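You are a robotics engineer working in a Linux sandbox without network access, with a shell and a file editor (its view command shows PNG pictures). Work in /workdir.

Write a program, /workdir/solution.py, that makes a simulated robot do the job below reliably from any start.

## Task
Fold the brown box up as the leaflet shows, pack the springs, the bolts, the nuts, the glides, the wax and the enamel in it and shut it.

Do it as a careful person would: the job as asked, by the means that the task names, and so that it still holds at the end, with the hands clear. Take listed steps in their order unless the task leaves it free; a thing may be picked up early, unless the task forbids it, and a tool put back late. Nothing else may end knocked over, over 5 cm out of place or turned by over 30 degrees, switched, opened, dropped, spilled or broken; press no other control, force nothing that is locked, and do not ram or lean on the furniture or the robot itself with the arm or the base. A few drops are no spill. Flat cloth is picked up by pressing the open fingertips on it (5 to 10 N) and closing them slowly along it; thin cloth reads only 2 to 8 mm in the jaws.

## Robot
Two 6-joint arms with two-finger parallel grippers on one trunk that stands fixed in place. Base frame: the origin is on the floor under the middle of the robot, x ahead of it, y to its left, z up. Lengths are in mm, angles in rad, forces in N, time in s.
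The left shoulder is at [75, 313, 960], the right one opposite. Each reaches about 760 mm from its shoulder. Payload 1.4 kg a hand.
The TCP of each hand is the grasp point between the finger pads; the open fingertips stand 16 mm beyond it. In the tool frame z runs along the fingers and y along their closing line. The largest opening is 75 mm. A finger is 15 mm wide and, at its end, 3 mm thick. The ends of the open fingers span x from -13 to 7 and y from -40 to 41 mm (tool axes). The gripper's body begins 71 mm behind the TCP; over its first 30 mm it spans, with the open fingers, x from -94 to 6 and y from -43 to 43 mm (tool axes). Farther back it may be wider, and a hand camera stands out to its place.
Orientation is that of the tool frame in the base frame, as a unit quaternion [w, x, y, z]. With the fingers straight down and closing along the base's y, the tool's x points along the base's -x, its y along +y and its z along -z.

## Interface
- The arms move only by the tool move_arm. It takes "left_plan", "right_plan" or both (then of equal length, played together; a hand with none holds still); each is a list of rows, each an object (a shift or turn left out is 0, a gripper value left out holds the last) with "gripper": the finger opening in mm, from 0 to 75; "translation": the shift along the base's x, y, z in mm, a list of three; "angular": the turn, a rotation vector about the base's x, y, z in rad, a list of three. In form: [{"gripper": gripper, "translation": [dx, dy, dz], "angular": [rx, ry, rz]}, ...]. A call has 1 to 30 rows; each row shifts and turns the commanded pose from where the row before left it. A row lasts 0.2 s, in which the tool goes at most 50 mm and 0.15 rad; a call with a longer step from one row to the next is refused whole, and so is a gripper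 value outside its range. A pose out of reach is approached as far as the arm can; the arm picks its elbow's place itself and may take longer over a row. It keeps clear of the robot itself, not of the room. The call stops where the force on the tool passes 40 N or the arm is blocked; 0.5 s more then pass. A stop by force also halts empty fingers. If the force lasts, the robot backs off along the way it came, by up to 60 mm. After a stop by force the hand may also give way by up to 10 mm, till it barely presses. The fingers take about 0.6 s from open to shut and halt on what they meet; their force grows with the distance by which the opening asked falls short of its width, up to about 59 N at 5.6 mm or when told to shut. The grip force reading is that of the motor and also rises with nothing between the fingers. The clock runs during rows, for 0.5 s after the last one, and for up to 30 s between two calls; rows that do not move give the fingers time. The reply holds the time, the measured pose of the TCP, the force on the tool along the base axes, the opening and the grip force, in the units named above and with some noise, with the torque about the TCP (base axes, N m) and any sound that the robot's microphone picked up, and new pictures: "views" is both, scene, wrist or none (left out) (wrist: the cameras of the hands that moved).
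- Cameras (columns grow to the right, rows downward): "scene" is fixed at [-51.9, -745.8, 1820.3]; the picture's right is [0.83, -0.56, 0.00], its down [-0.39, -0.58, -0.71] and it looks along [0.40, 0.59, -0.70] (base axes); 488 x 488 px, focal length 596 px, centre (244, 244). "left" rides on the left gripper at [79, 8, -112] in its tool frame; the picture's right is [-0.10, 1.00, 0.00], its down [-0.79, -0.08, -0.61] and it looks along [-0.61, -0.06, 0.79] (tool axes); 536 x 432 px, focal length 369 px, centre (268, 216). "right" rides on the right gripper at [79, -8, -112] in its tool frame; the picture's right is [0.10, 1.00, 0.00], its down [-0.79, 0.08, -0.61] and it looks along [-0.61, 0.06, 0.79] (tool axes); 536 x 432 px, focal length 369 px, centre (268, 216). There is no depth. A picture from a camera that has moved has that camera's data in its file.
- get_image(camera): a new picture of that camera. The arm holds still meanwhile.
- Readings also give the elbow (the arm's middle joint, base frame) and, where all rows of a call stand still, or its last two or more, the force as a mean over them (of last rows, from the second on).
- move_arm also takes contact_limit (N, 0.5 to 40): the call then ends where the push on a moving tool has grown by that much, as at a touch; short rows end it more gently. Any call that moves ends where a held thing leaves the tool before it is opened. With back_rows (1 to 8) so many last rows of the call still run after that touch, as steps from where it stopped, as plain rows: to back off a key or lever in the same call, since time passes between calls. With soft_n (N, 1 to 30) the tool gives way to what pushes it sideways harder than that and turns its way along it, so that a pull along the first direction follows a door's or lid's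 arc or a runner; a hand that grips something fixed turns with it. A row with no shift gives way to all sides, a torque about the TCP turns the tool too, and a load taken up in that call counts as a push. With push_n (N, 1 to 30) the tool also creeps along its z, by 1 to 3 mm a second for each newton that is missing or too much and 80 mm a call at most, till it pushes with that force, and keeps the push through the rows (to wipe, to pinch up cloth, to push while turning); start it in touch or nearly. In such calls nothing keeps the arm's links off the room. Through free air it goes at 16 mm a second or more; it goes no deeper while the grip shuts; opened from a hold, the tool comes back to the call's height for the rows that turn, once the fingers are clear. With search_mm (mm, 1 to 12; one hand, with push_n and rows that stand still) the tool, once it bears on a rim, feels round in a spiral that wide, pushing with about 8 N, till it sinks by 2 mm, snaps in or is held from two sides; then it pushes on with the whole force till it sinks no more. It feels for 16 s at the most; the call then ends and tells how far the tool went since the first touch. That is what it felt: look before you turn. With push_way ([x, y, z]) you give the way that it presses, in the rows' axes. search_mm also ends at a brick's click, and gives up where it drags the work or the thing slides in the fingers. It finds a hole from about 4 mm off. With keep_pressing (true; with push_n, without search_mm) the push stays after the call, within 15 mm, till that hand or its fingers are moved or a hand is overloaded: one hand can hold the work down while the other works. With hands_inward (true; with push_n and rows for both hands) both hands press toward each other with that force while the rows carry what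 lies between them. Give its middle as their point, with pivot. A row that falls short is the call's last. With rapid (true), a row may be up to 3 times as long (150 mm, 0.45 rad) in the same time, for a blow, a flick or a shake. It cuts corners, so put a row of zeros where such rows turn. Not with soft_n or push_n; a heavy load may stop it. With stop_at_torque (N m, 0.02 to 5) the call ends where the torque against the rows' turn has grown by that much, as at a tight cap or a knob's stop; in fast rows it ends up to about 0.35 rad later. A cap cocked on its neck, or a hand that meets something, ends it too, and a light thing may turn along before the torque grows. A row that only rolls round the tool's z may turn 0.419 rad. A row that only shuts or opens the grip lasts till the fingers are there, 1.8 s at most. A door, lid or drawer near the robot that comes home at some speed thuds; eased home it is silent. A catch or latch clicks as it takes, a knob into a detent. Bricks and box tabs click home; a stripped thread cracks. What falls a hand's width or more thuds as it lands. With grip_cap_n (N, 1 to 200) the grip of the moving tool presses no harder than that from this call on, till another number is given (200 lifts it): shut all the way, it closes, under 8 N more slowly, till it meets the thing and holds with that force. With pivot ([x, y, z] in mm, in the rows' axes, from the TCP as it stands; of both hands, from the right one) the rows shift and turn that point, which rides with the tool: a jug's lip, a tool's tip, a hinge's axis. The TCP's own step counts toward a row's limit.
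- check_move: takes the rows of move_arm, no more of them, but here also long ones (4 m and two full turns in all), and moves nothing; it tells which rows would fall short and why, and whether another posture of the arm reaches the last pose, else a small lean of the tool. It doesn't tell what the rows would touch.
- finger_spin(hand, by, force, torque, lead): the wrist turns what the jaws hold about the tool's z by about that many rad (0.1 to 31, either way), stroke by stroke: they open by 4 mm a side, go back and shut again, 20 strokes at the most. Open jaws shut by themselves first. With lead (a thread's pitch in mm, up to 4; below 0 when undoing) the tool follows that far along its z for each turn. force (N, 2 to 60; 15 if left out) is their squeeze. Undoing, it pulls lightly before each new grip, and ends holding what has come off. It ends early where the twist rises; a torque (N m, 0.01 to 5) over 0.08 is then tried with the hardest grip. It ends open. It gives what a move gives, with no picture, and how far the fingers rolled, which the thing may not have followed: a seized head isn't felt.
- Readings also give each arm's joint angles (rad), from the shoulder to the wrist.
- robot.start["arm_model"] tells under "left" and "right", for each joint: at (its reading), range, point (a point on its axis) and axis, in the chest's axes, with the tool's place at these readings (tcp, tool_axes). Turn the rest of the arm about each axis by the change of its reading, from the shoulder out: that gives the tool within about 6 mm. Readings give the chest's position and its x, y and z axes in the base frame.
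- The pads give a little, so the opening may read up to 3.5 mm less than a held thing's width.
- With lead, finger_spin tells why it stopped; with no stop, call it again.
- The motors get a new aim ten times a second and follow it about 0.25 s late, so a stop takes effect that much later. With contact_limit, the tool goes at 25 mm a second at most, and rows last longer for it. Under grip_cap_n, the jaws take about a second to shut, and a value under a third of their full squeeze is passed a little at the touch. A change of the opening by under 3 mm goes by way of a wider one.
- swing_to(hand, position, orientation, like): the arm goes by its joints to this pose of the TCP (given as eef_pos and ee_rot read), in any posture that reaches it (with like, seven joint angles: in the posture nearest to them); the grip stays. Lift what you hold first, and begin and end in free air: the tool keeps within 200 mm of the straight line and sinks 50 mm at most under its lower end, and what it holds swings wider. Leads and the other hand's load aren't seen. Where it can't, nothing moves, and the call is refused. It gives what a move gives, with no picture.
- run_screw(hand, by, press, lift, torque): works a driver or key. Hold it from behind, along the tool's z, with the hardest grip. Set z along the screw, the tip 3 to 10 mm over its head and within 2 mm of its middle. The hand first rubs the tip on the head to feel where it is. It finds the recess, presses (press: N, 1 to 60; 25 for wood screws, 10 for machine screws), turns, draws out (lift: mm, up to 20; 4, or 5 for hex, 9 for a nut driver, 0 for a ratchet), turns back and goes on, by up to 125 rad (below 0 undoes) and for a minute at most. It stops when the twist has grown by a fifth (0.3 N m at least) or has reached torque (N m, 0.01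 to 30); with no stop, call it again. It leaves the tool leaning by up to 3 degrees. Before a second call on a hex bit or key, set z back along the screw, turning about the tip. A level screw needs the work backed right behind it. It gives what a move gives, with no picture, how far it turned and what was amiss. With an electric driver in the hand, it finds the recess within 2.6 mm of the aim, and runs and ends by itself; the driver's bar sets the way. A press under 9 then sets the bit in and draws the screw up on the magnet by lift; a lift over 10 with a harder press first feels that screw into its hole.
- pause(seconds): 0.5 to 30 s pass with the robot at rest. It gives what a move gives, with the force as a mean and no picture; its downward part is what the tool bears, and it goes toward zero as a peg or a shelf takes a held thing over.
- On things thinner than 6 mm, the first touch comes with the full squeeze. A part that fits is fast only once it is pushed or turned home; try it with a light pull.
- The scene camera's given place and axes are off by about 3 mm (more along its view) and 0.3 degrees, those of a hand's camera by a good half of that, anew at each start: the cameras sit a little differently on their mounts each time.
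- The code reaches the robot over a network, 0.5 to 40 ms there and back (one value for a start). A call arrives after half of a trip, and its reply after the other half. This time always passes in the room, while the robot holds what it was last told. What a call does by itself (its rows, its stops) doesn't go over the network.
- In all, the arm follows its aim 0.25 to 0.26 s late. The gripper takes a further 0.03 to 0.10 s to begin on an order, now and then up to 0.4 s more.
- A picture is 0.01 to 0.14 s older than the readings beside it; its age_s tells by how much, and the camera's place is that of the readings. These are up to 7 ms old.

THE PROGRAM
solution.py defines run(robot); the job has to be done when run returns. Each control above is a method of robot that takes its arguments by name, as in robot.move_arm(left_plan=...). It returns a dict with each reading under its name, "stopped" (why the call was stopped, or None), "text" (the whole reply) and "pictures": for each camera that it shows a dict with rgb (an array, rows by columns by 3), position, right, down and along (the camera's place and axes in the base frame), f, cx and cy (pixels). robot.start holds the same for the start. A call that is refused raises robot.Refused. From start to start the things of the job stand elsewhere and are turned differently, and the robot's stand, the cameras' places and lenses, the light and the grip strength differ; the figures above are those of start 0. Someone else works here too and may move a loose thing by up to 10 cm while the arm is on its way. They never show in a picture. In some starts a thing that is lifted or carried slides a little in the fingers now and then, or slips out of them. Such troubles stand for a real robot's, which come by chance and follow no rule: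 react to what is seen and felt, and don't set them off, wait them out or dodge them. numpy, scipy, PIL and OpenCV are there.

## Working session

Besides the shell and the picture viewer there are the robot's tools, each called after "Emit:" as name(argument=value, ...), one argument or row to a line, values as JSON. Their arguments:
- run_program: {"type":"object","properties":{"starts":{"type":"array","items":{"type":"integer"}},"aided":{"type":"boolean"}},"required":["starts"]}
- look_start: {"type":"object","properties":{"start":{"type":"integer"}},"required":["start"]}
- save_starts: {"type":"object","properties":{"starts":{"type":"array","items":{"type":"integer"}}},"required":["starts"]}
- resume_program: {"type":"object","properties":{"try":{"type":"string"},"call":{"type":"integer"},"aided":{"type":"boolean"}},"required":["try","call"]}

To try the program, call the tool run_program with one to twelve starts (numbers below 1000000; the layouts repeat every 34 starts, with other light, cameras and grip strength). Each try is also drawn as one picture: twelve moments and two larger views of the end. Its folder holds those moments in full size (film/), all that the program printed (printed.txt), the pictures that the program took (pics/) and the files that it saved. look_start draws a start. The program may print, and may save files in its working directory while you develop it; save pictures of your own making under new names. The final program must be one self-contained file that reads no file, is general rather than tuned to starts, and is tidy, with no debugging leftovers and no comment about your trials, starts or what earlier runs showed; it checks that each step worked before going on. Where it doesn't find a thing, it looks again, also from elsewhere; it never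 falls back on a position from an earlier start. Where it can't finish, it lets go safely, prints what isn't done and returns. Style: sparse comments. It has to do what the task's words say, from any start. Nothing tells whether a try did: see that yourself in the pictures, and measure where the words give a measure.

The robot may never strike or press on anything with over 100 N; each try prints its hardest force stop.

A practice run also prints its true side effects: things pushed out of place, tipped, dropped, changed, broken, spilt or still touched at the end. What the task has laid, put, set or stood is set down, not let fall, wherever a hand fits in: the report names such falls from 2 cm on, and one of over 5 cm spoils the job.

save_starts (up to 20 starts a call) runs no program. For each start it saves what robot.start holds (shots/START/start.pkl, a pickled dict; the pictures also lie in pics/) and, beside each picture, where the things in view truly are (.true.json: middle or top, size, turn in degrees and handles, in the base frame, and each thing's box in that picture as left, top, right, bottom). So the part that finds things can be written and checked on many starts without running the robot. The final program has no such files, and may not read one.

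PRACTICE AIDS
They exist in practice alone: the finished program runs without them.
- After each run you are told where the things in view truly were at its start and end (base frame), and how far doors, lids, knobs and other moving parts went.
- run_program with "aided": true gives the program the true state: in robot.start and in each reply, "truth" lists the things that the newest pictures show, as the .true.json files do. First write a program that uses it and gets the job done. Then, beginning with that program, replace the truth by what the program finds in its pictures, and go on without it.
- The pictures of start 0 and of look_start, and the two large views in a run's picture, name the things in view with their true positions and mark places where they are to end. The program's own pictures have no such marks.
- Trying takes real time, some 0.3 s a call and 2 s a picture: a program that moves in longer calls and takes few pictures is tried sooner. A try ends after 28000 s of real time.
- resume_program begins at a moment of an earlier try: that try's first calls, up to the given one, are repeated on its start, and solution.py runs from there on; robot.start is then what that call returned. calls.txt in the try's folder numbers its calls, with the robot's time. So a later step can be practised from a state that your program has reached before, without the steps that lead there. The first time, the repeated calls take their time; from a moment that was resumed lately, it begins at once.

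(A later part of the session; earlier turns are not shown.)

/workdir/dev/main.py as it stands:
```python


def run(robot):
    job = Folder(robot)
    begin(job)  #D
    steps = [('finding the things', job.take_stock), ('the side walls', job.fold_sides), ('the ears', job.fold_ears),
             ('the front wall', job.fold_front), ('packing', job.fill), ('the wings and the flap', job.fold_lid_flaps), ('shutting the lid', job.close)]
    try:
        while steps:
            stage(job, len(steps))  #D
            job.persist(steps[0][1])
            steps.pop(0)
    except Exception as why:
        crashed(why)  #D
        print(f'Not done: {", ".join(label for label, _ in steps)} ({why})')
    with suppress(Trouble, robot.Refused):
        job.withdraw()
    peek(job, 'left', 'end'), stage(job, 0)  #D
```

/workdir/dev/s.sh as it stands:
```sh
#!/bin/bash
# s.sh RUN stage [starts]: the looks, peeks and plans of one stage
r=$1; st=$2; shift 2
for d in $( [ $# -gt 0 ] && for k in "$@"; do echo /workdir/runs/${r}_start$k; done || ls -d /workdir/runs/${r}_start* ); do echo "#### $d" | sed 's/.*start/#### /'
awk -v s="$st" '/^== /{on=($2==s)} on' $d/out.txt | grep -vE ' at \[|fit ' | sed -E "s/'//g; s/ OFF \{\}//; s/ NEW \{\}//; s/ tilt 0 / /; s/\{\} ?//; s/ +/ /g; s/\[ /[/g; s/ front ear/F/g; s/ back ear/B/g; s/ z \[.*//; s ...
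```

View /tmp/a.png

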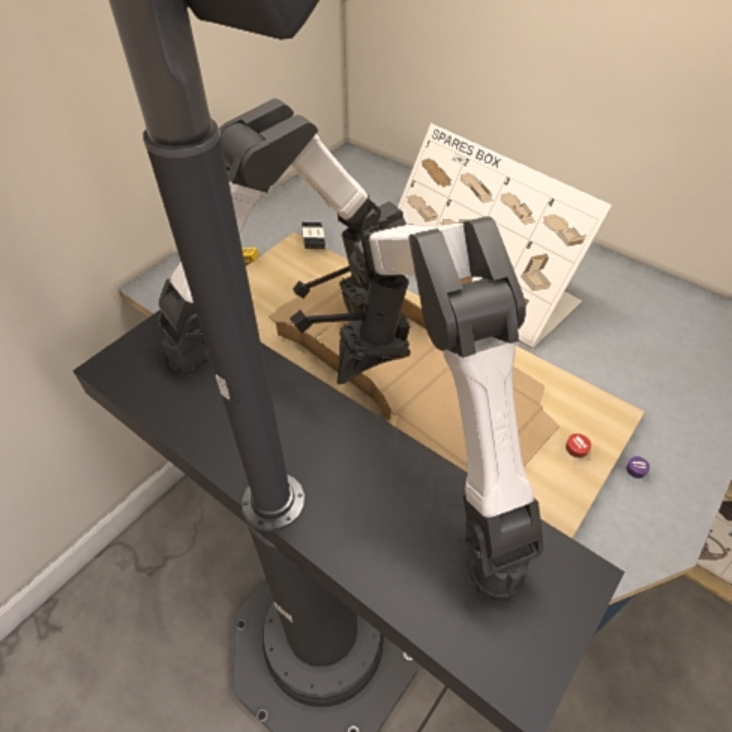

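```bash
cd /workdir/dev; F="s/'//g; s/ ear//g; s/tilt 0 //; s/np.float64//g; s/\] \[[^]]*\] push/] push/"; sed -n '172,192p' ../runs/060_start23/out.txt | sed "$F" | cut -c1-170; echo; awk '/== glides/{p=1} /== wax/{if(p)exit} p' ../runs/060_start51/out.txt | grep -v " fit " | sed "$F" | cut -c1-150; echo; awk '/== lid/{p=1} p' ../runs/060_start32/out.txt | sed "$F" | cut -c1-150
```

```text
293 8.75 extra [0.3 2.  0. ] lift 0.0 l at [ 0.5 59.8 37.2] err [ 0.5 -1.3  1.6] push [ 0.2  1.  -5.1]
294 9.00 extra [0.3 2.2 0. ] lift 0.0 l at [ 0.7 61.  34.1] err [ 0.7 -2.   0.8] push [ 0.2  1.5 -4. ]
295 9.25 extra [0.2 2.5 0. ] lift 0.0 l at [ 0.8 63.  32.5] err [ 0.8 -1.3  0.8] push [-0.1  1.9 -3.8]
296 9.50 extra [0.  2.7 0. ] lift 0.0 l at [ 0.2 66.6 30.9] err [0.2 0.9 0.7] push [-0.2  1.3 -2.8]
297 9.75 extra [-0.   2.6  0. ] lift 0.0 l at [-1.6 68.  28.7] err [-1.6  0.7 -0. ] push [-0.2  1.8 -1.2]
298 10.00 extra [0.2 2.5 0. ] lift 0.0 l at [-0.1 68.6 28.1] err [-0.1 -0.4  0.7] push [ 0.2  1.5 -1.9]
299 peek front {near: 87.0, far: 89.1, front: 89.1, top: 97.4, inner: 50.5, near front: 89.6, far front: 89.6}
  STOP stopped in row 3 (left hand): the held thing left the tool; the commanded pose is now []
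304 shut 25.1 l at [-0.1 95.2 58.3] err [-0.1 -2.6  3.3] push [-0.3  2.  -4. ]
305 rolled 10.3 l at [-0.2 95.7 57.4] err [-0.2 -2.1  2.4] push [-0.3  0.7 -3.2]
307 down l at [-0.9 95.8 50.5] err [-0.9 -2.   3.5] push [-0.1  0.5 -4.7]
308 peek front {near: 87.0, far: 89.1, front: 89.8, top: 69.7, inner: 108.1, near front: 89.6, far front: 89.6}
309 over l at [-51.5  92.8  29.1] err [ 7.9 -0.2 -0.8] push [-3.9 -0.3 -3.6]
310 peek front {near: 90.4, far: 89.1, front: 89.8, top: 69.8, inner: 108.0, near front: 89.6, far front: 89.6}
311 pressed 9.5 l at [65.2 90.6 65.7] err [ 5.2 -2.4  8.7] push [ -0.9  -1.1 -27.1]
312 peek front {near: 90.4, far: 89.1, front: 89.8, top: 69.8, inner: 108.4, near front: 89.6, far front: 89.6}
  STOP stopped in row 22 (left hand): the force on the tool passed its limit at 43 N (the re []
front: a hand was stopped
323 look 240 0.87 moved [ 30. -31.] err [-24.  34.] 6.0 {top: 61/55.5 s0, inner: 55/61.9 s0, front: 52/52.1 s10} OFF {far front: 83/87.8} NEW {near: 90.4, far front: 87.8
  plan roll left room 14.8 z [  0.   -9.9 -56.1] x [-1.  0.  0.] [ 0.  91.1 57.5] hold [  0. -45.   3.] [ 20.1  17.7 -50.3] [-0.9  0.1 -0.3]
329 look 191 0.78 moved [ 30. -31.] err [-23.   34.2] 6.1 {} OFF {top: 62/55.5, inner: 55/61.9, far front: 83/87.8} NEW {}

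== glides 594
596 spot glides true [-158. -396.   10.] err [ 0.  -9.1 -0.7] yaw -0 tilt 1/0
  choose glides right cost 13.3+20.0 room 5 z [-17.9  26.4 -47.3] x [-0.5  0.7  0.6] 75 56.0
599 spot glides true [-158. -396.   10.] err [ 0.9 -8.4 -1.2] yaw 0 tilt 2/0
  choose glides right cost 13.1+20.0 room 5 z [-18.   26.3 -47.3] x [-0.5  0.7  0.6] 75 56.0
601 spot glides None [202.0, -244.0, 761.0]
  choose glides right cost 13.0+20.0 room 5 z [-18.   26.3 -47.3] x [-0.5  0.7  0.6] 75 56.0
604 lower 18 free 3.0 r at [-156.9 -413.5   29.8] err [-2.7  0.9 -0.6] push [ 1.9 -3.2  4.1]
605 lower 12 free 3.0 r at [-158.7 -410.8   24.3] err [-2.1  0.2 -0. ] push [ 0.8 -1.   1.2]
606 lower 6 free 3.0 r at [-159.7 -408.1   19.5] err [-0.9 -0.4  1.1] push [-0.3  1.6 -2. ]
  STOP  [(right hand out of reach, approached as far as the arm can, "row 1 (row 1: the arm would meet the robots body; short by 4.0 mm and 0.0 rad)")
  refused right
  refused right
  refused right
608 lower 0 free 3.0 r at [-160.9 -407.5   19.5] err [ 0.2 -3.2  7.1] push [ 1.7 -4.5  5. ]
612 spot glides true [-158. -396.   10.] err [ 0.3 -9.  -1.4] yaw -0 tilt 2/0
  choose glides left cost 18.0+9.3 room 0 z [-30.9 -21.  -43. ] x [-0.6 -0.4  0.7] 62.0 36.0
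  REACH left [-112.9 -371.6   83.6] [54.4 75.2 30.9 73.8 47.8 86.7] -0.0
616 spot glides true [-158. -396.   10.] err [  0.5 -10.5  -0.4] yaw 0 tilt 2/0
  choose glides right cost 21.3+23.2 room 7 z [-30.8 -21.2 -43. ] x [-0.6 -0.4  0.7] 62.0 36.0
620 spot glides true [-158. -396.   10.] err [ 0.4 -9.3 -0.4] yaw 0 tilt 2/0
  choose glides right cost 10.6+20.8 room 3 z [-26.2 -18.1 -47.3] x [-0.7 -0.5  0.6] 62.0 36.0
622 spot glides true [-158. -396.   10.] err [ 0.6 -8.9  0.2] yaw 0 tilt 2/0
  choose glides right cost 9.3+21.0 room 3 z [-26.3 -18.  -47.3] x [-0.7 -0.5  0.6] 62.0 36.0
626 lower 18 free 2.5 r at [-144.3 -393.9   26.2] err [ 7.1  4.  -2. ] push [-2.4 -1.8 -3.6]
627 lower 12 free 2.5 r at [-147.1 -396.    20. ] err [ 7.7  4.2 -2.2] push [-2.6 -2.  -4.3]
628 lower 6 free 2.5 r at [-150.8 -398.1   14.1] err [ 7.3  4.4 -2. ] push [-2.7 -2.1 -4.3]
629 lower 0 free 2.5 r at [-154.  -400.7    8.5] err [ 7.5  4.  -1.7] push [-2.9 -2.3 -4.8]
  grip glides 34.9 36.0
633 look 128 0.80 moved [-3.  9.] err [ 0.  -7.5] -0.0 {} OFF {} NEW {}
638 lower 18 free -21.6 r at [-26.8 -41.5  64. ] err [ 6.  14.3  7.7] push [ 2.   1.2 -5.2]
639 lower 12 free -21.6 r at [-26.3 -42.4  55.3] err [ 6.5 13.4  5. ] push [ 1.2  1.1 -2.6]
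640 lower 6 free -21.6 r at [-25.8 -41.1  49.9] err [ 6.9 14.7  5.6] push [ 1.6  1.3 -3.3]
641 lower 0 free -21.6 r at [-24.8 -43.3  45.7] err [ 7.9 12.5  7.4] push [ 1.5  1.4 -4.7]
641 put glides true [-34. -43.  29.] err [-1.9  3.4 -8.7] yaw 0 tilt 0/34
645 spot glides true [-35. -28.  13.] err [ 1.4 -8.4 -1.5] yaw 0 tilt 4/0

== lid 707 1868 cpu 97 14:00:53
  plan lift 70 room 8.2 z [ -1.   0. -57.] hold [ -0.9 -56.5  21.5] [ 16.3 -38.4 -38.9] [-1.  -0.3 -0.1]
709 look 138 0.92 moved [ -5. -20.] err [ 1.9 -1.5] 0.2 {} OFF {} NEW {}
711 lower 12 free 0.6 l at [ -4.7 -46.6  27.3] err [-2.5  1.3 -2.6] push [-0.1  0.2  0.5]
712 lower 6 free 0.6 l at [ -2.5 -52.5  25.8] err [-1.  -0.2  0.1] push [-0.2  0.2 -0.2]
713 lower 0 free 0.6 l at [  1.3 -58.6  25.6] err [ 2.2 -2.1  4.1] push [-0.2 -0.4 -1.7]
714 held l at [  0.1 -58.9  25.2] err [ 1.  -2.4  3.6] push [ -0.5   0.1 -15.8]
716 look 166 0.76 moved [ -5. -20.] err [-0.8 -0.1] -0.1 {} OFF {} NEW {}
719 grip 2.9 r at [ -94.6 -261.7   30.3] err [ 1.3  0.3 -2.2] push [-0.8  0.4  3.2]
721 up 3.0 r at [ -95.6 -122.4  164.2] err [ 0.3  1.6 -3.3] push [-0.1  0.4  2.9]
721 up l at [  3.2 -58.3  26.2] err [ 4.1 -1.8  4.6] push [ -0.7  -0.7 -16.1]
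728 look 181 0.87 moved [ -6. -20.] err [ 1.7 -0.5] -0.1 {back: 23/23.2 s21} OFF {} NEW {}
  plan beside (13.0, 15, 2.0)
731 backed l at [-0.4 93.2 57. ] err [-0.4 -1.8  0.4] push [  0.2  -3.5 -19.4]
734 50 r at [ -10.5 -246.7  183.4] err [1.2 2.5 2.4] push [ 0.2  0.2 -0.3]
734 50 l at [-0.  92.7 57.2] err [-0.  -2.3  0.6] push [  0.2  -3.4 -19.5]
735 110 r at [ -7.1 -70.9 119.4] err [-1.2  6.   6.2] push [ 0.4  1.3 -1.2]
735 110 l at [ 0.2 92.6 57.2] err [ 0.2 -2.4  0.6] push [  0.3  -3.4 -19.5]
736 135 r at [ -7.2 -47.7 103.4] err [-1.3  5.6  3.3] push [ 0.1 -0.5 -1.4]
736 135 l at [-0.1 92.5 57. ] err [-0.1 -2.5  0.4] push [  0.4  -3.2 -19. ]
737 147 r at [ -7.1 -42.7  91.1] err [-1.2  4.3  2.5] push [ 0.2 -0.2 -2.1]
737 147 l at [ 0.1 92.5 57. ] err [ 0.1 -2.5  0.4] push [  0.3  -3.2 -19.1]
739 159 r at [ -7.4 -38.6  77. ] err [-1.5  2.2 -0.6] push [-0.1 -1.3 -1. ]
739 159 l at [  0.4 119.8  96.2] err [ 0.4 -0.8  2.1] push [-0.4 -0.3 -3. ]
740 look 134 0.85 moved [ -5. -20.] err [ 2.4 -1. ] -0.3 {lid: 70/69.6 s13, flap: 83/81.4 s6} OFF {near wing: 86/90.5, far wing: 91/95.3, near back: 8
741 160 r at [ -6.3 -38.5  76.8] err [-0.4  2.1 -0.4] push [ 0.4  0.9 -1.6]
741 160 l at [ 3.6 92.4 92.3] err [ 3.6 -2.3  1.2] push [-0.3 -0.8 -1.8]
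742 160 r at [ -9.4 -37.4  75.9] err [-3.5  3.2 -1.3] push [ 0.4  5.  -0.3]
742 160 l at [ 2.6 74.  89.6] err [ 2.6 -2.6 -1.5] push [ 0.2 -5.9  2.1]
743 165 r at [-10.2 -35.9  71.9] err [-4.3  3.  -0.4] push [ 0.5  5.4 -0.4]
743 165 l at [ 2.7 76.9 76.1] err [ 2.7 -4.5  0.1] push [-0.3 -5.7  0.7]
744 look 110 0.89 moved [ -5. -20.] err [1.9 1.7] -0.0 {lid: 79/79.5 s11, flap: 86/105.6 s4} OFF {near wing: 82/90.4, far wing: 91/95.3, near back: 87
745 168.5 r at [-10.2 -36.5  67.9] err [-4.3  1.5 -1.2] push [ 0.4  5.8 -0.3]
745 168.5 l at [ 3.4 77.  65.4] err [ 3.4 -7.   0.4] push [-0.3 -5.   1.3]
746 169.5 r at [ -7.6 -36.5  68.3] err [-1.7  1.3  0.2] push [ 0.8  0.8 -2.8]
746 169.5 l at [ -2.5 110.3  60.1] err [-2.5  0.7 -1.8] push [0.6 0.4 2.6]
747 shut r at [-10.  -39.   55.3] err [-4.1 -2.7 -2.9] push [ 0.7  0.6 -5.9]
748 press l at [ 5.  68.9 51.6] err [ 5.  -1.1 -3.9] push [0.2 0.  1. ]
755 look 189 0.85 moved [ -5. -20.] err [-0.2 -1. ] -0.2 {lid: 92/94.0 s29} OFF {flap: 92/85.8, near wing: 82/90.4, far wing: 91/95.3, near back: 84/9
758 peek end {near: 90.8, far: 89.9, front: 89.5, top: 90.6, inner: 88.6, back: 87.7, lid: 94.0, flap: 85.8, near wing: 90.4, far wing: 95.3, near fro
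== end 758 2026 cpu 102 14:06:06
```

```bash
cd /workdir/dev; for k in 36 43 46 51 52 21 23 31 25 32 22 40; do echo "## $k $(awk '/== front/{p=1} /== fill/{p=0} p' ../runs/060_start$k/out.txt | grep -o "plan front\|plan roll\|shut [0-9.]*\|rolled [0-9.]*\|pressed\|'near': [0-9.]*, 'far': [0-9.]*, 'front': [0-9.]*, 'top': [0-9.]*, 'inner': [0-9.]*" | sed "s/'//g; s/: / /g; s/,//g; s/near/n/; s/far/f/; s/front 89.[0-9]//; s/inner/i/; s/top/t/" | grep -v "t 9[0-9.]* i [45][0-9]\." | tr '\n' ';')"; done; W=150 ./s.sh 060 wings | grep -v "^ plan\|==" | grep "####\|wing: \|flap: " | sed 's/look.*\] [-0-9.]* {/{/; s/OFF.*//; s/NEW.*//' | tr '\n' ' ' | sed 's/####/\n/g; s/[0-9]* peek [a-z ]* //g; s/ [0-9]* {/ {/g; s/ wing/W/g' | cut -c1-420
```

```text
## 36 plan front;plan roll;shut 23.0;rolled 9.1;n 91.4 f 87.9  t 81.1 i 99.3;
## 43 plan front;plan roll;shut 26.8;rolled 17.9;n 90.2 f 90.8 front 88.8 t 89.2 i 73.8;shut 19.8;rolled 8.8;n 90.2 f 90.8  t 77.8 i 102.6;n 90.2 f 90.8  t 79.3 i 99.7;pressed;n 90.2 f 90.8  t 89.9 i 90.6;
## 46 plan front;plan roll;shut 21.3;rolled 8.9;n 90.3 f 88.0 front 90.0 t 80.8 i 99.6;
## 51 plan front;plan roll;shut 21.0;rolled 8.9;n 88.6 f 91.9  t 81.9 i 98.5;
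## 52 plan front;plan roll;shut 21.6;rolled 9.0;n 91.3 f 84.4  t 81.0 i 99.4;
## 21 plan front;plan roll;shut 26.8;rolled 14.7;n 90.1 f 91.9  t 75.7 i 94.5;shut 16.3;rolled 8.9;n 90.1 f 91.9 front 90.0 t 78.5 i 101.9;n 90.2 f 91.9  t 80.5 i 98.6;
## 23 plan front;plan roll;shut 25.1;rolled 10.3;n 87.0 f 89.1  t 69.7 i 108.1;n 90.4 f 89.1  t 69.8 i 108.0;pressed;n 90.4 f 89.1  t 69.8 i 108.4;plan roll;n 90.3 f 89.3 front 90.4 t 71.8 i 79.5;shut 14.4;rolled 8.8;n 90.2 f 89.2  t 80.2 i 100.2;
## 31 plan front;plan roll;shut 20.1;rolled 9.0;n 91.9 f 77.3  t 80.4 i 100.0;
## 25 plan front;plan roll;shut 22.4;rolled 9.1;n 90.6 f 88.2 front 90.0 t 81.8 i 98.6;
## 32 plan front;plan roll;shut 21.9;rolled 8.5;n 91.1 f 90.3 front 90.1 t 80.0 i 100.4;
## 22 plan front;plan roll;shut 21.8;rolled 9.0;n 89.4 f 87.8  t 81.4 i 99.0;
## 40 plan front;plan roll;shut 21.7;rolled 8.5;n 91.4 f 78.5  t 80.8 i 99.6;

 21 {farW: 17/13.4 s4}  {nearW: 9/12.2 s3}  575 look 117 0.68 err [1.3 -0.2] 0.1  {flap: 17/14.8 s5}  592 look 145 0.87 err [1 -1.6] 0.2 {farW: 157.8} {farW: 93/94.3 s7} {nearW: 161.6} {nearW: 96/97.0 s7}  {flap: 76/75.8 s4}  
 22 {farW: 17/13.4 s0}  {nearW: 19/16.9 s2}  {flap: 16/16.5 s10} {far: 90.2, farW: 155.5, farF: 89.6} {farW: 95/93.2 s5} {far: 90.1, nearW: 148.5, farF: 89.6} {nearW: 89/88.7 s3}  {flap: 82/79.5 s2}  {flap: 79/79.5 s7}  
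 23 {farW: 17/14.5 s0} {nearW: 14/14.8 s4} {flap: 15/14.7 s2} {farW: 158.3} {farW: 93/94.7 s6} 622 look 128 0.91 err [-24 34.] 5.7 {nearW: 156.4} {nearW: 83/93.8 s3} {nearW: 172.0} {nearW: 95/88.2 s3} 679 look 112 0.86 err [-23.4 33.2] 5.7  {flap: 84/81.8 s2} {flap: 82/81.8 s6} 
 25 
 31 {farW: 15/14.1 s2}  {nearW: 12/10.5 s2}  {flap: 15/13.9 s4}  778 look 140 0.75 err [-24.8 -12.6] 8.3 {farW: 153.7} {farW: 94/94.6 s4} {nearW: 164.4} {nearW: 96/98.8 s3}  {flap: 81/80.9 s7}  
 32 {farW: 19/14.7 s2} 580 look 133 0.68 err [1.6 0 ] 0.6  {nearW: 20/15.7 s3}  {flap: 16/16.1 s5} {farW: 159.1} {farW: 94/95.4 s7} {nearW: 153.2} {nearW: 91/91.7 s-0} {nearW: 91/91.7 s7} {flap: 84/81.5 s6}  
 36 {farW: 16/15.0 s6}  {nearW: 17/17.8 s2}  {flap: 16/14.8 s4} {farW: 156.0} {farW: 93/93.9 s6} {nearW: 155.8} {nearW: 93/93.4 s3}  {flap: 80/79.9 s3}  
 40 {farW: 13/14.4 s4} {nearW: 17/18.1 s-0} {flap: 16/16.5 s1} {farW: 157.3} {farW: 93/93.9 s6} {nearW: 154.6} {nearW: 95/92.6 s3} {flap: 74/75.0 s5} 
 43 {farW: 17/15.2 s3} {nearW: 21/18.5 s3} {flap: 14/14.0 s-3}  608 look 122 0.70 err [0.8 0.2] -0.8 {farW: 158.9} {farW: 94/95.9 s8} {nearW: 156.3} {nearW: 93/93.5 s3}  {flap: 77/77.0 s3}  
 46 {farW: 16/15.8 s0} 532 look 85 0.79 err [2.3 -4.5] 0.2  {nearW: 9/23.1 s-1} 551 look 151 0.79 err [2.3 -1.2] -0.8  {flap: 17/15.1 s5}  568 look 135 0.79 err [0.2 0.4] -0.7 {near: 90.1, farW: 156.5} {farW: 94/93.4 s8} {near: 90.1, nearW: 151.5} {nearW: 92/90.7 s3} {flap: 83/78.7 s7} 
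 51 {farW: 13/9.3 s3} {nearW: 19/12.9 s3} 756 look 126 0.70 err [0.3 -8.3] -0.2  {flap: 13/12.8 s6}  776 look 126 0.77 err [2.4 -7.5] -0.0 {farW: 154.2} {farW: 91/92.7 s4}  811 look 134 0.72 err [0.7 -7.7] 0.0 {nearW: 152.6} {nearW: 93/91.4 s6} {flap: 82/85.7 s4} 
 52 {farW: 15/15.5 s3} 645 look 127 0.88 err [-0.1 3.1] 1.1  {nearW: 21/19.2 s1}  {flap: 12/13.0 s4} {farW: 156.8} {farW: 92/93.5 s7} {nearW: 154.4} {nearW: 99/92.7 s3} 754 look 119 0.81 err [0 -0.7] 0.1  {flap: 83/78.5 s4}  
```

```bash
cd /workdir/dev; ls; wc -l kin.py rig3.py box.py see.py items.py eyes.py plan.py bench.py pack.py fold.py main.py harness.py debug.py; cat b.sh final.sh
```

```text
aided.py
b.sh
bench.py
box.py
build.sh
c52.py
cache52.py
cal_004_start1.pkl
cal_004_start11.pkl
cals.py
d1.py
d2.py
d3.py
d4.py
d5.py
d6.py
d7.py
debug.py
dry.py
e1_.py
e2_.py
e3_.py
e4_.py
e5_.py
e6_.py
e7_.py
ed.py
exp1.py
exp2.py
exp3.py
exp4.py
exp5.py
exp6.py
exp7.py
exp8.py
exp9.py
exp_cal.py
exp_grip.py
eyes.py
final.sh
fit0.py
fold.py
fold1.py
hand.py
harness.py
items.py
kin.py
lib.py
lk.py
looks
main.py
main_dev.py
mkres.py
mkstate.py
mock.py
mont.py
old
p.sh
pack.py
plan.py
q1.py
q2.py
q3.py
q4.py
q5.py
q6.py
q7.py
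q8.py
q9.py
raw.py
rect.py
replay.py
res
rig0.py
rig1.py
rig2.py
rig3.py
rigmod.py
s.sh
see.py
state.py
steps.py
stops.py
t1.py
t10.py
t11.py
t12.py
t13.py
t14.py
t15.py
t16.py
t17.py
t18.py
t19.py
t2.py
t20.py
t21.py
t22.py
t23.py
t24.py
t25.py
t26.py
t27.py
t28.py
t29.py
t3.py
t30.py
t31.py
t32.py
t33.py
t34.py
t35.py
t36.py
t37.py
t38.py
t39.py
t4.py
t40.py
t41.py
t42.py
t43.py
t44.py
t45.py
t46.py
t47.py
t48.py
t49.py
t5.py
t50.py
t51.py
t52.py
t6.py
t7.py
t8.py
t9.py
tools.py
truthitems.py
v.py
    82 kin.py
   212 rig3.py
   128 box.py
   312 see.py
   189 items.py
    86 eyes.py
    92 plan.py
   166 bench.py
   423 pack.py
   708 fold.py
    18 main.py
    58 harness.py
    70 debug.py
  2544 total
#!/bin/bash
cd /workdir/dev; ./build.sh kin.py rig3.py box.py see.py items.py eyes.py plan.py bench.py pack.py fold.py debug.py main.py harness.py
#!/bin/bash
cd /workdir/dev
(echo '"""Folds the mailer box as the leaflet shows, packs the six spares in it and shuts it."""'; cat kin.py rig3.py box.py see.py items.py eyes.py plan.py bench.py pack.py fold.py main.py) | grep -v '#D$' > ${1:-../solution.py}
python3 -m py_compile ${1:-../solution.py}
```

```bash
cd /workdir/dev; cat rig3.py; cat box.py
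```

```text
FLEX = vec(0, 0.03, 0.11, 0.33, 0.53, 0)
PLAY = vec(0, 0.11, 0.15, 0.14, 0.12, 0)
MASSES = vec(1.2, 1.0, 0.45, 0.4, 0.7) * 9.81e-3
STIFF = vec(200, 330, 300, 12, 12, 9)
STICK = np.radians([.13, .25, .2, .5, .42, .55])
TIP = vec(0, 0, 16)
UP = vec(0, 0, 1)
OTHER = {'left': 'right', 'right': 'left'}


class Trouble(Exception):
    pass


def true_pose(side, q, x, load=0):
    """Where the tool truly is, given joint readings, the arm's calibration x and outside torques."""
    pts, axes, p, R = chain(side, q)
    cs = np.array([(pts[1] + pts[2]) / 2, (pts[2] + pts[3]) / 2, (pts[3] + pts[4]) / 2, pts[4] + R[:, 2] * 20, pts[4] + R @ vec(5, 0, 70)])
    t = np.zeros(6)
    for j in range(1, 6):
        d = MASSES[j - 1:] @ (cs[j - 1:] - pts[j])
        t[j] = d[0] * axes[j][1] - d[1] * axes[j][0]
    t = t - load
    p, R = fk(side, q + np.radians(x[:6] + FLEX * t + PLAY * np.tanh(t / .05)))
    B = turn(np.radians(x[9:12]))
    o = vec(60, 300 * SIGN[side], 920)
    return B @ (p - o) + o + x[6:9], B @ R


def unit(v):
    return np.asarray(v, float) / np.linalg.norm(v)


def aim(z, x):
    z = unit(z)
    x = unit(vec(*x) - z * (z @ x))
    return np.array([x, np.cross(z, x), z]).T


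def swivel(axis, deg):
    return turn(np.asarray(axis) * np.radians(deg))


def level(deg):
    return vec(np.cos(np.radians(deg)), np.sin(np.radians(deg)), 0)


class Way:
    """A hand's goal: the tool point `at` lies at p, with axes R, and pushes with `force`."""

    def __init__(self, p, R, grip=None, force=(0, 0, 0), at=TIP):
        self.p, self.R, self.grip, self.force, self.at = vec(*p), R, grip, vec(*force), vec(*at)

    def but(self, **kw):
        return Way(**{**self.__dict__, **kw})

    def by(self, d):
        return self.but(p=self.p + d)

    def slack(self):
        return self.but(force=(0, 0, 0))

    def tcp(self):
        return self.p - self.R @ self.at


class Rig:
    """Both arms, moved in a working frame with origin o and axes F."""

    def __init__(self, robot):
        self.robot = robot
        self.last = robot.start
        self.cal = {s: np.zeros(18) for s in SIGN}
        self.o, self.F = vec(0, 0, 0), np.eye(3)
        self.cmd = {s: self.read(s) for s in SIGN}
        self.aim = {s: self.q(s) for s in SIGN}
        self.drag = {s: np.zeros(6) for s in SIGN}
        self.goal = {}
        self.sounds, self.slipped = [], False
        self.wall = max(leftmost(self.balls('left')) + 20, 510)

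    def read(self, s):
        return vec(*self.last[s + '_eef_pos']), quat(self.last[s + '_ee_rot'])

    def q(self, s):
        return np.delete(self.last[s + '_joint angles'], 2)

    def balls(self, s):
        return arm_balls(s, self.q(s), self.last[s + '_grip_width'])

    def strain(self, s):
        return STIFF * (ik(s, *self.cmd[s])[0] - ik(s, *self.read(s))[0] - self.drag[s])

    def here(self, s, at=TIP, loaded=False):
        q = self.q(s)
        p, R = true_pose(s, q, self.cal[s], self.strain(s) if loaded else 0)
        p = p + self.read(s)[0] - fk(s, q)[0]
        return Way(self.F.T @ (p + R @ at - self.o), self.F.T @ R, at=at)

    def push(self, s, at=TIP):
        """The force that the tool exerts, from how far the joints trail their aims."""
        pts, axes, p, R = chain(s, self.q(s))
        doubt = STIFF * np.maximum(STICK, .004)
        J = np.cross(axes, p + R @ at - pts) / 1000
        return self.F.T @ np.linalg.lstsq(J / doubt[:, None], self.strain(s) / doubt, rcond=None)[0]

    def joints(self, s, w, rounds=3):
        """Joint readings at which the hand is truly at w, the torques for its push, and the margin of reach."""
        R = self.F @ w.R
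        p = self.F @ w.tcp() + self.o
        pr, Rr = p, R
        for _ in range(rounds):
            q = ik(s, pr, Rr)[0]
            pts, axes, p0, R0 = chain(s, q)
            tau = (np.cross(p0 + R0 @ w.at - pts, self.F @ w.force) * axes).sum(1) / 1000
            pt, Rt = true_pose(s, q, self.cal[s], tau)
            pr, Rr = p - (pt - p0), R0 @ Rt.T @ R
        q, m = ik(s, pr, Rr)
        return q, tau, m

    def command(self, s, w):
        q, tau, _ = self.joints(s, w)
        if _ < 0: print('  REACH', s, w.p, np.degrees(q), round(_, 2))  #D
        if w is not self.goal.get(s):
            self.drag[s] = np.clip(self.drag[s] + 4 * (q - self.aim[s]), -STICK, STICK)
        self.aim[s], self.goal[s] = q, w
        return fk(s, q + tau / STIFF + self.drag[s])

    def guard(self, stations):
        """Refuses a move on which the arms would come too near each other."""
        now = {s: self.q(s) for s in SIGN}
        least = min(10, ball_gap(*[arm_balls(s, now[s]) for s in SIGN]) - 3)
        for station in stations:
            then = {**now, **{s: self.joints(s, w, 1)[0] for s, w in station.items()}}
            for k in (.33, .67, 1):
                if ball_gap(*[arm_balls(s, now[s] + k * (then[s] - now[s])) for s in SIGN]) < least:
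                    raise Trouble('the arms would meet')
            now = then

    def go(self, goals, step=35, rot=.12, rest=0, views='none', **kw):
        """Moves the hands through their lists of ways; False if the move ended early."""
        goals, self.slipped = {s: g if isinstance(g, list) else [g] for s, g in goals.items()}, False
        plans, passed = {s: [] for s in goals}, {s: [self.cmd[s]] for s in goals}
        stations = [{s: g[min(k, len(g) - 1)] for s, g in goals.items()} for k in range(max(map(len, goals.values())))]
        self.guard(stations)
        for station in stations:
            legs = {}
            for s, w in station.items():
                p, R = self.command(s, w)
                legs[s] = p - self.cmd[s][0], log(R @ self.cmd[s][1].T), w.grip
            n = int(max(1, *[np.ceil(max(np.linalg.norm(d) / step, np.linalg.norm(a) / rot)) for d, a, _ in legs.values()]))
            for s, (d, a, grip) in legs.items():
                # the robot rounds each row, so only rounded rows add up to a known pose
                shifts, twist = np.diff(np.outer(np.linspace(0, 1, n + 1), d).round(1), axis=0).round(1), (a / n).round(4)
                for shift in shifts:
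                    row = {'translation': shift.tolist(), 'angular': twist.tolist()}
                    plans[s].append(row if grip is None else {**row, 'gripper': float(grip)})
                    self.cmd[s] = self.cmd[s][0] + shift, turn(twist) @ self.cmd[s][1]
                    passed[s].append(self.cmd[s])
        n = len(plans[s]) + rest
        for i in range(0, n, 30):
            rows = {s + '_plan': (p + [{}] * rest)[i:i + 30] for s, p in plans.items()}
            self.note(self.robot.move_arm(**rows, views=views if i + 30 >= n else 'none', **kw))
            why = self.last['stopped'] or ''
            if why or any('out of reach' in key for key in self.last):
                print('  STOP', why[:85], [(k, self.last[k]) for k in self.last if 'out of reach' in k])  #D
                if 'blocked' in why and leftmost(self.balls('left')) > self.wall - 45:
                    self.wall = leftmost(self.balls('left')) - 5
                self.slipped, row = 'held thing' in why, re.search(r'row (\d+)', why)
                done = i + (int(row[1]) if row else 30)
                for s in SIGN:
                    self.pin(s, passed[s][min(done, len(passed[s]) - 1)] if self.slipped and s in goals else self.read(s))
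                return False
        return True

    def note(self, reply):
        self.last = reply
        self.sounds += re.findall('[a-z]+', str(reply.get('heard', '')))

    def pin(self, s, pose):
        """A stop leaves the commanded pose unknown; a swing to a stated pose close by settles it."""
        for p, R in (pose, self.read(s), (self.read(s)[0] + 3 * UP, self.read(s)[1])):
            try:
                self.note(self.robot.swing_to(hand=s, position=p.tolist(), orientation=np.roll(Rot.from_matrix(R).as_quat(), 1).tolist(), like=self.last[s + '_joint angles']))
            except self.robot.Refused:
                print('  refused', s)  #D
                continue
            if not self.last['stopped']:
                self.cmd[s] = p, R
                return
        self.cmd[s] = self.read(s)

    def reach(self, s, ways, tol=1., **kw):
        """Goes to a pose in free air and works off what joint friction leaves."""
        ok = self.go({s: ways}, rest=3, **kw)
        w = self.goal[s]
        for _ in range(3):
            if not ok or abs(w.p - self.here(s, w.at).p).max() < tol:
                break
            e = self.aim[s] - ik(s, *self.read(s))[0]
            fresh = np.where(e * self.drag[s] > 0, self.drag[s] + e, np.sign(e) * STICK * .8)
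            self.drag[s] = np.where(abs(e) > vec(1, 1, 1.5, 2.5, 2.5, 5) * 1e-3, fresh, self.drag[s])
            ok = self.go({s: w}, rest=2)
        return ok

    def snap(self, hands, views):
        self.note(self.robot.move_arm(**{s + '_plan': [{}] for s in hands}, views=views))

    def wait(self, seconds):
        self.note(self.robot.pause(seconds=seconds))


def both_halves(half):
    return half + [(-x, y) for x, y in half[::-1]]


def blank():
    """name: parent, hinge point, outward direction and outline, as the blank lies flat."""
    parts = {'base': (None, (0, 0), (0, 1), both_halves([(101.6, -96.6), (101.6, 96.3)])),
             'front': ('base', (0, 96.3), (0, 1), both_halves([(101, 96.3), (101, 149.5)])),
             'top': ('front', (0, 149.5), (0, 1), both_halves([(98.5, 149.5), (98, 156.3)])),
             'inner': ('top', (0, 156.3), (0, 1), both_halves([(97.8, 156.3), (96.8, 206.3)])),
             'back': ('base', (0, -96.6), (0, -1), both_halves([(101, -149.7), (101, -96.6)])),
             'lid': ('back', (0, -149.7), (0, -1), both_halves([(97, -332.5), (97, -149.7)])),
             'flap': ('lid', (0, -332.5), (0, -1), both_halves([(81, -378), (92, -332.5)]))}
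    for side, m in (('near', -1), ('far', 1)):
        def mirrored(points, n=1):
            return [(m * x, n * y) for x, y in points][::m * n]
        parts[side] = ('base', (m * 101.6, 0), (m, 0), mirrored([(101.6, -93.3), (154.7, -93.3), (154.7, 93.3), (101.6, 93.3)]))
        for end, n in (('front', 1), ('back', -1)):
            parts[f'{side} {end} ear'] = (side, (m * 128, n * 93.3), (0, n), mirrored([(104, 93.3), (152.8, 93.3), (152.8, 132), (142.3, 153.1), (104, 153.1)], n))
        parts[side + ' wing'] = ('lid', (m * 97, -255), (m, 0), mirrored([(97, -325.8), (142.3, -310), (142.4, -204), (122.8, -176.5), (108, -163), (97, -156)]))
    return {k: (p, vec(*h, 1.5), vec(*u, 0), np.array(o, float)) for k, (p, h, u, o) in parts.items()}


PARTS = blank()


def frames(angles):
    """Each panel's rotation and shift from the flat blank, for crease angles in degrees."""
    out = {}
    for name, (parent, hinge, u, _) in PARTS.items():
        if parent is None:
            out[name] = np.eye(3), np.zeros(3)
        else:
            R, t = out[parent]
            Q = swivel(np.cross(u, UP), angles[name])
            out[name] = R @ Q, R @ (hinge - Q @ hinge) + t
    return out


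def crease(angles, name):
    """A crease's middle, its flap's direction when unfolded, and the direction that the flap first moves in."""
    parent, hinge, u, _ = PARTS[name]
    R, t = frames(angles)[parent]
    return R @ hinge + t, R @ u, R @ UP


def span(name):
    _, hinge, u, outline = PARTS[name]
    return ((outline - hinge[:2]) @ u[:2]).max()


def grid(xs, ys, zs):
    return np.stack(np.meshgrid(xs, ys, zs), -1).reshape(-1, 3)


FINGER_RIBS = ((16, -6, 3), (6, -16, 5), (-6, -28, 7.5), (-18, -40, 10), (-30, -52, 14), (-45, -82, 20), (-60, -92, 25))
FINGER = np.array([(x, y, z) for z, back, thick in FINGER_RIBS for x in np.linspace(back, 6, 2 + int(-back / 22)) for y in (0, thick)])
PALM = np.r_[grid(np.linspace(-94, 6, 6), np.linspace(-45, 45, 5), (-71, -101)),
             [(-44 + 36 * np.cos(a), 36 * np.sin(a), z) for a in np.arange(8) * np.pi / 4 for z in (-122, -144)],
             grid((25, 48), (0,), (-110,)), grid((67, 99), (-22, 0, 22), (-102, -134))]
HAND_BALLS = np.array([(-6, 0, 0, 18), (-22, 0, -38, 30), (-62, 0, -55, 32), (-44, 0, -125, 42), (35, 0, -110, 14), (60, 0, -114, 14), (83, 0, -118, 24)]
                      + [(x, y, -85, 33) for x in (-20, -68) for y in (-20, 20)])


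def hand_cloud(grip):
    f = FINGER + (0, (grip or 0) / 2, 0)
    f[:, 1] = np.minimum(f[:, 1], 52)
    return np.r_[f, f * (1, -1, 1), PALM]


def arm_balls(side, q, grip=0):
    """Balls (x, y, z, radius) that cover an arm."""
    (_, shoulder, elbow, wrist, roll, _), axes, p, R = chain(side, q)
    across, motor = axes[1], axes[4] * SIGN[side]
    along = turn(across * FORE_BEND) @ unit(wrist - elbow)
    balls = [(*shoulder + (elbow - shoulder) * k, 34) for k in (.4, .55, .7, .85)]
    balls += [(*p + across * k, 36) for p in (elbow, (elbow + wrist - along * 170) / 2, wrist - along * 170) for k in (-20, 20)]
    balls += [(*wrist - along * k, 34) for k in (35, 70, 105, 140)]
    balls += [(*wrist, 42), (*(wrist + roll) / 2 + motor * 30, 40)] + [(*roll + motor * k, 37) for k in (0, 35, 70)]
    hand = HAND_BALLS + (0, 0, 0, (grip or 0) / 3) * (HAND_BALLS[:, 2:3] > -60)
    return np.r_[balls, np.c_[hand[:, :3] @ R.T + p, hand[:, 3]]]


def leftmost(balls):
    return (balls[:, 1] + balls[:, 3]).max()


def ball_gap(a, b):
    return (cdist(a[:, :3], b[:, :3]) - a[:, 3:] - b[:, 3]).min()


def panel_gap(points, placed, skip=()):
    gap = 1e3
    for name, (R, t) in placed.items():
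        if name not in skip:
            outline = PARTS[name][3]
            P = (points - t) @ R
            d = np.maximum(np.maximum((*outline.min(0), 0) - P, P - (*outline.max(0), 3)), 0)
            gap = min(gap, np.sqrt((d * d).sum(1).min()))
    return gap


def finger_skin():
    z, back, thick = np.array(FINGER_RIBS[::-1], float).T
    return np.array([(x, y, h) for h in np.arange(16, -50, -2.) for x in np.linspace(np.interp(h, z, back), 6, 5) for y in (0, np.interp(h, z, thick))])


SKIN = finger_skin()


def within(outline, P):
    edge = np.roll(outline, -1, 0) - outline
    side = edge[:, 0] * (P[:, 1, None] - outline[:, 1]) - edge[:, 1] * (P[:, 0, None] - outline[:, 0])
    return (side >= 0).all(1) | (side <= 0).all(1)


def touching(placed, name, spot, R, force, face=1, grip=0):
    """The way in which a hand, a fingertip over a spot of the flat blank, bears on that panel's outer (1) or inner (-1) face."""
    Q, t = placed[name]
    skin, tip = np.r_[SKIN, SKIN * (1, -1, 1)], TIP
    if grip:
        finger = np.sign(R[2, 1])
        skin, tip = (SKIN + (0, grip / 2, 0)) * (1, finger, 1), TIP + (0, finger * grip / 2, 0)
    P = (skin - tip) @ R.T @ Q + (*spot, 0)
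    k = np.argmax(np.where(within(PARTS[name][3], P), P[:, 2] * face, -1e3))
    return Way(Q @ (*P[k, :2], 1.5 - 1.5 * face) + t, R, grip, Q[:, 2] * face * force, skin[k])
```

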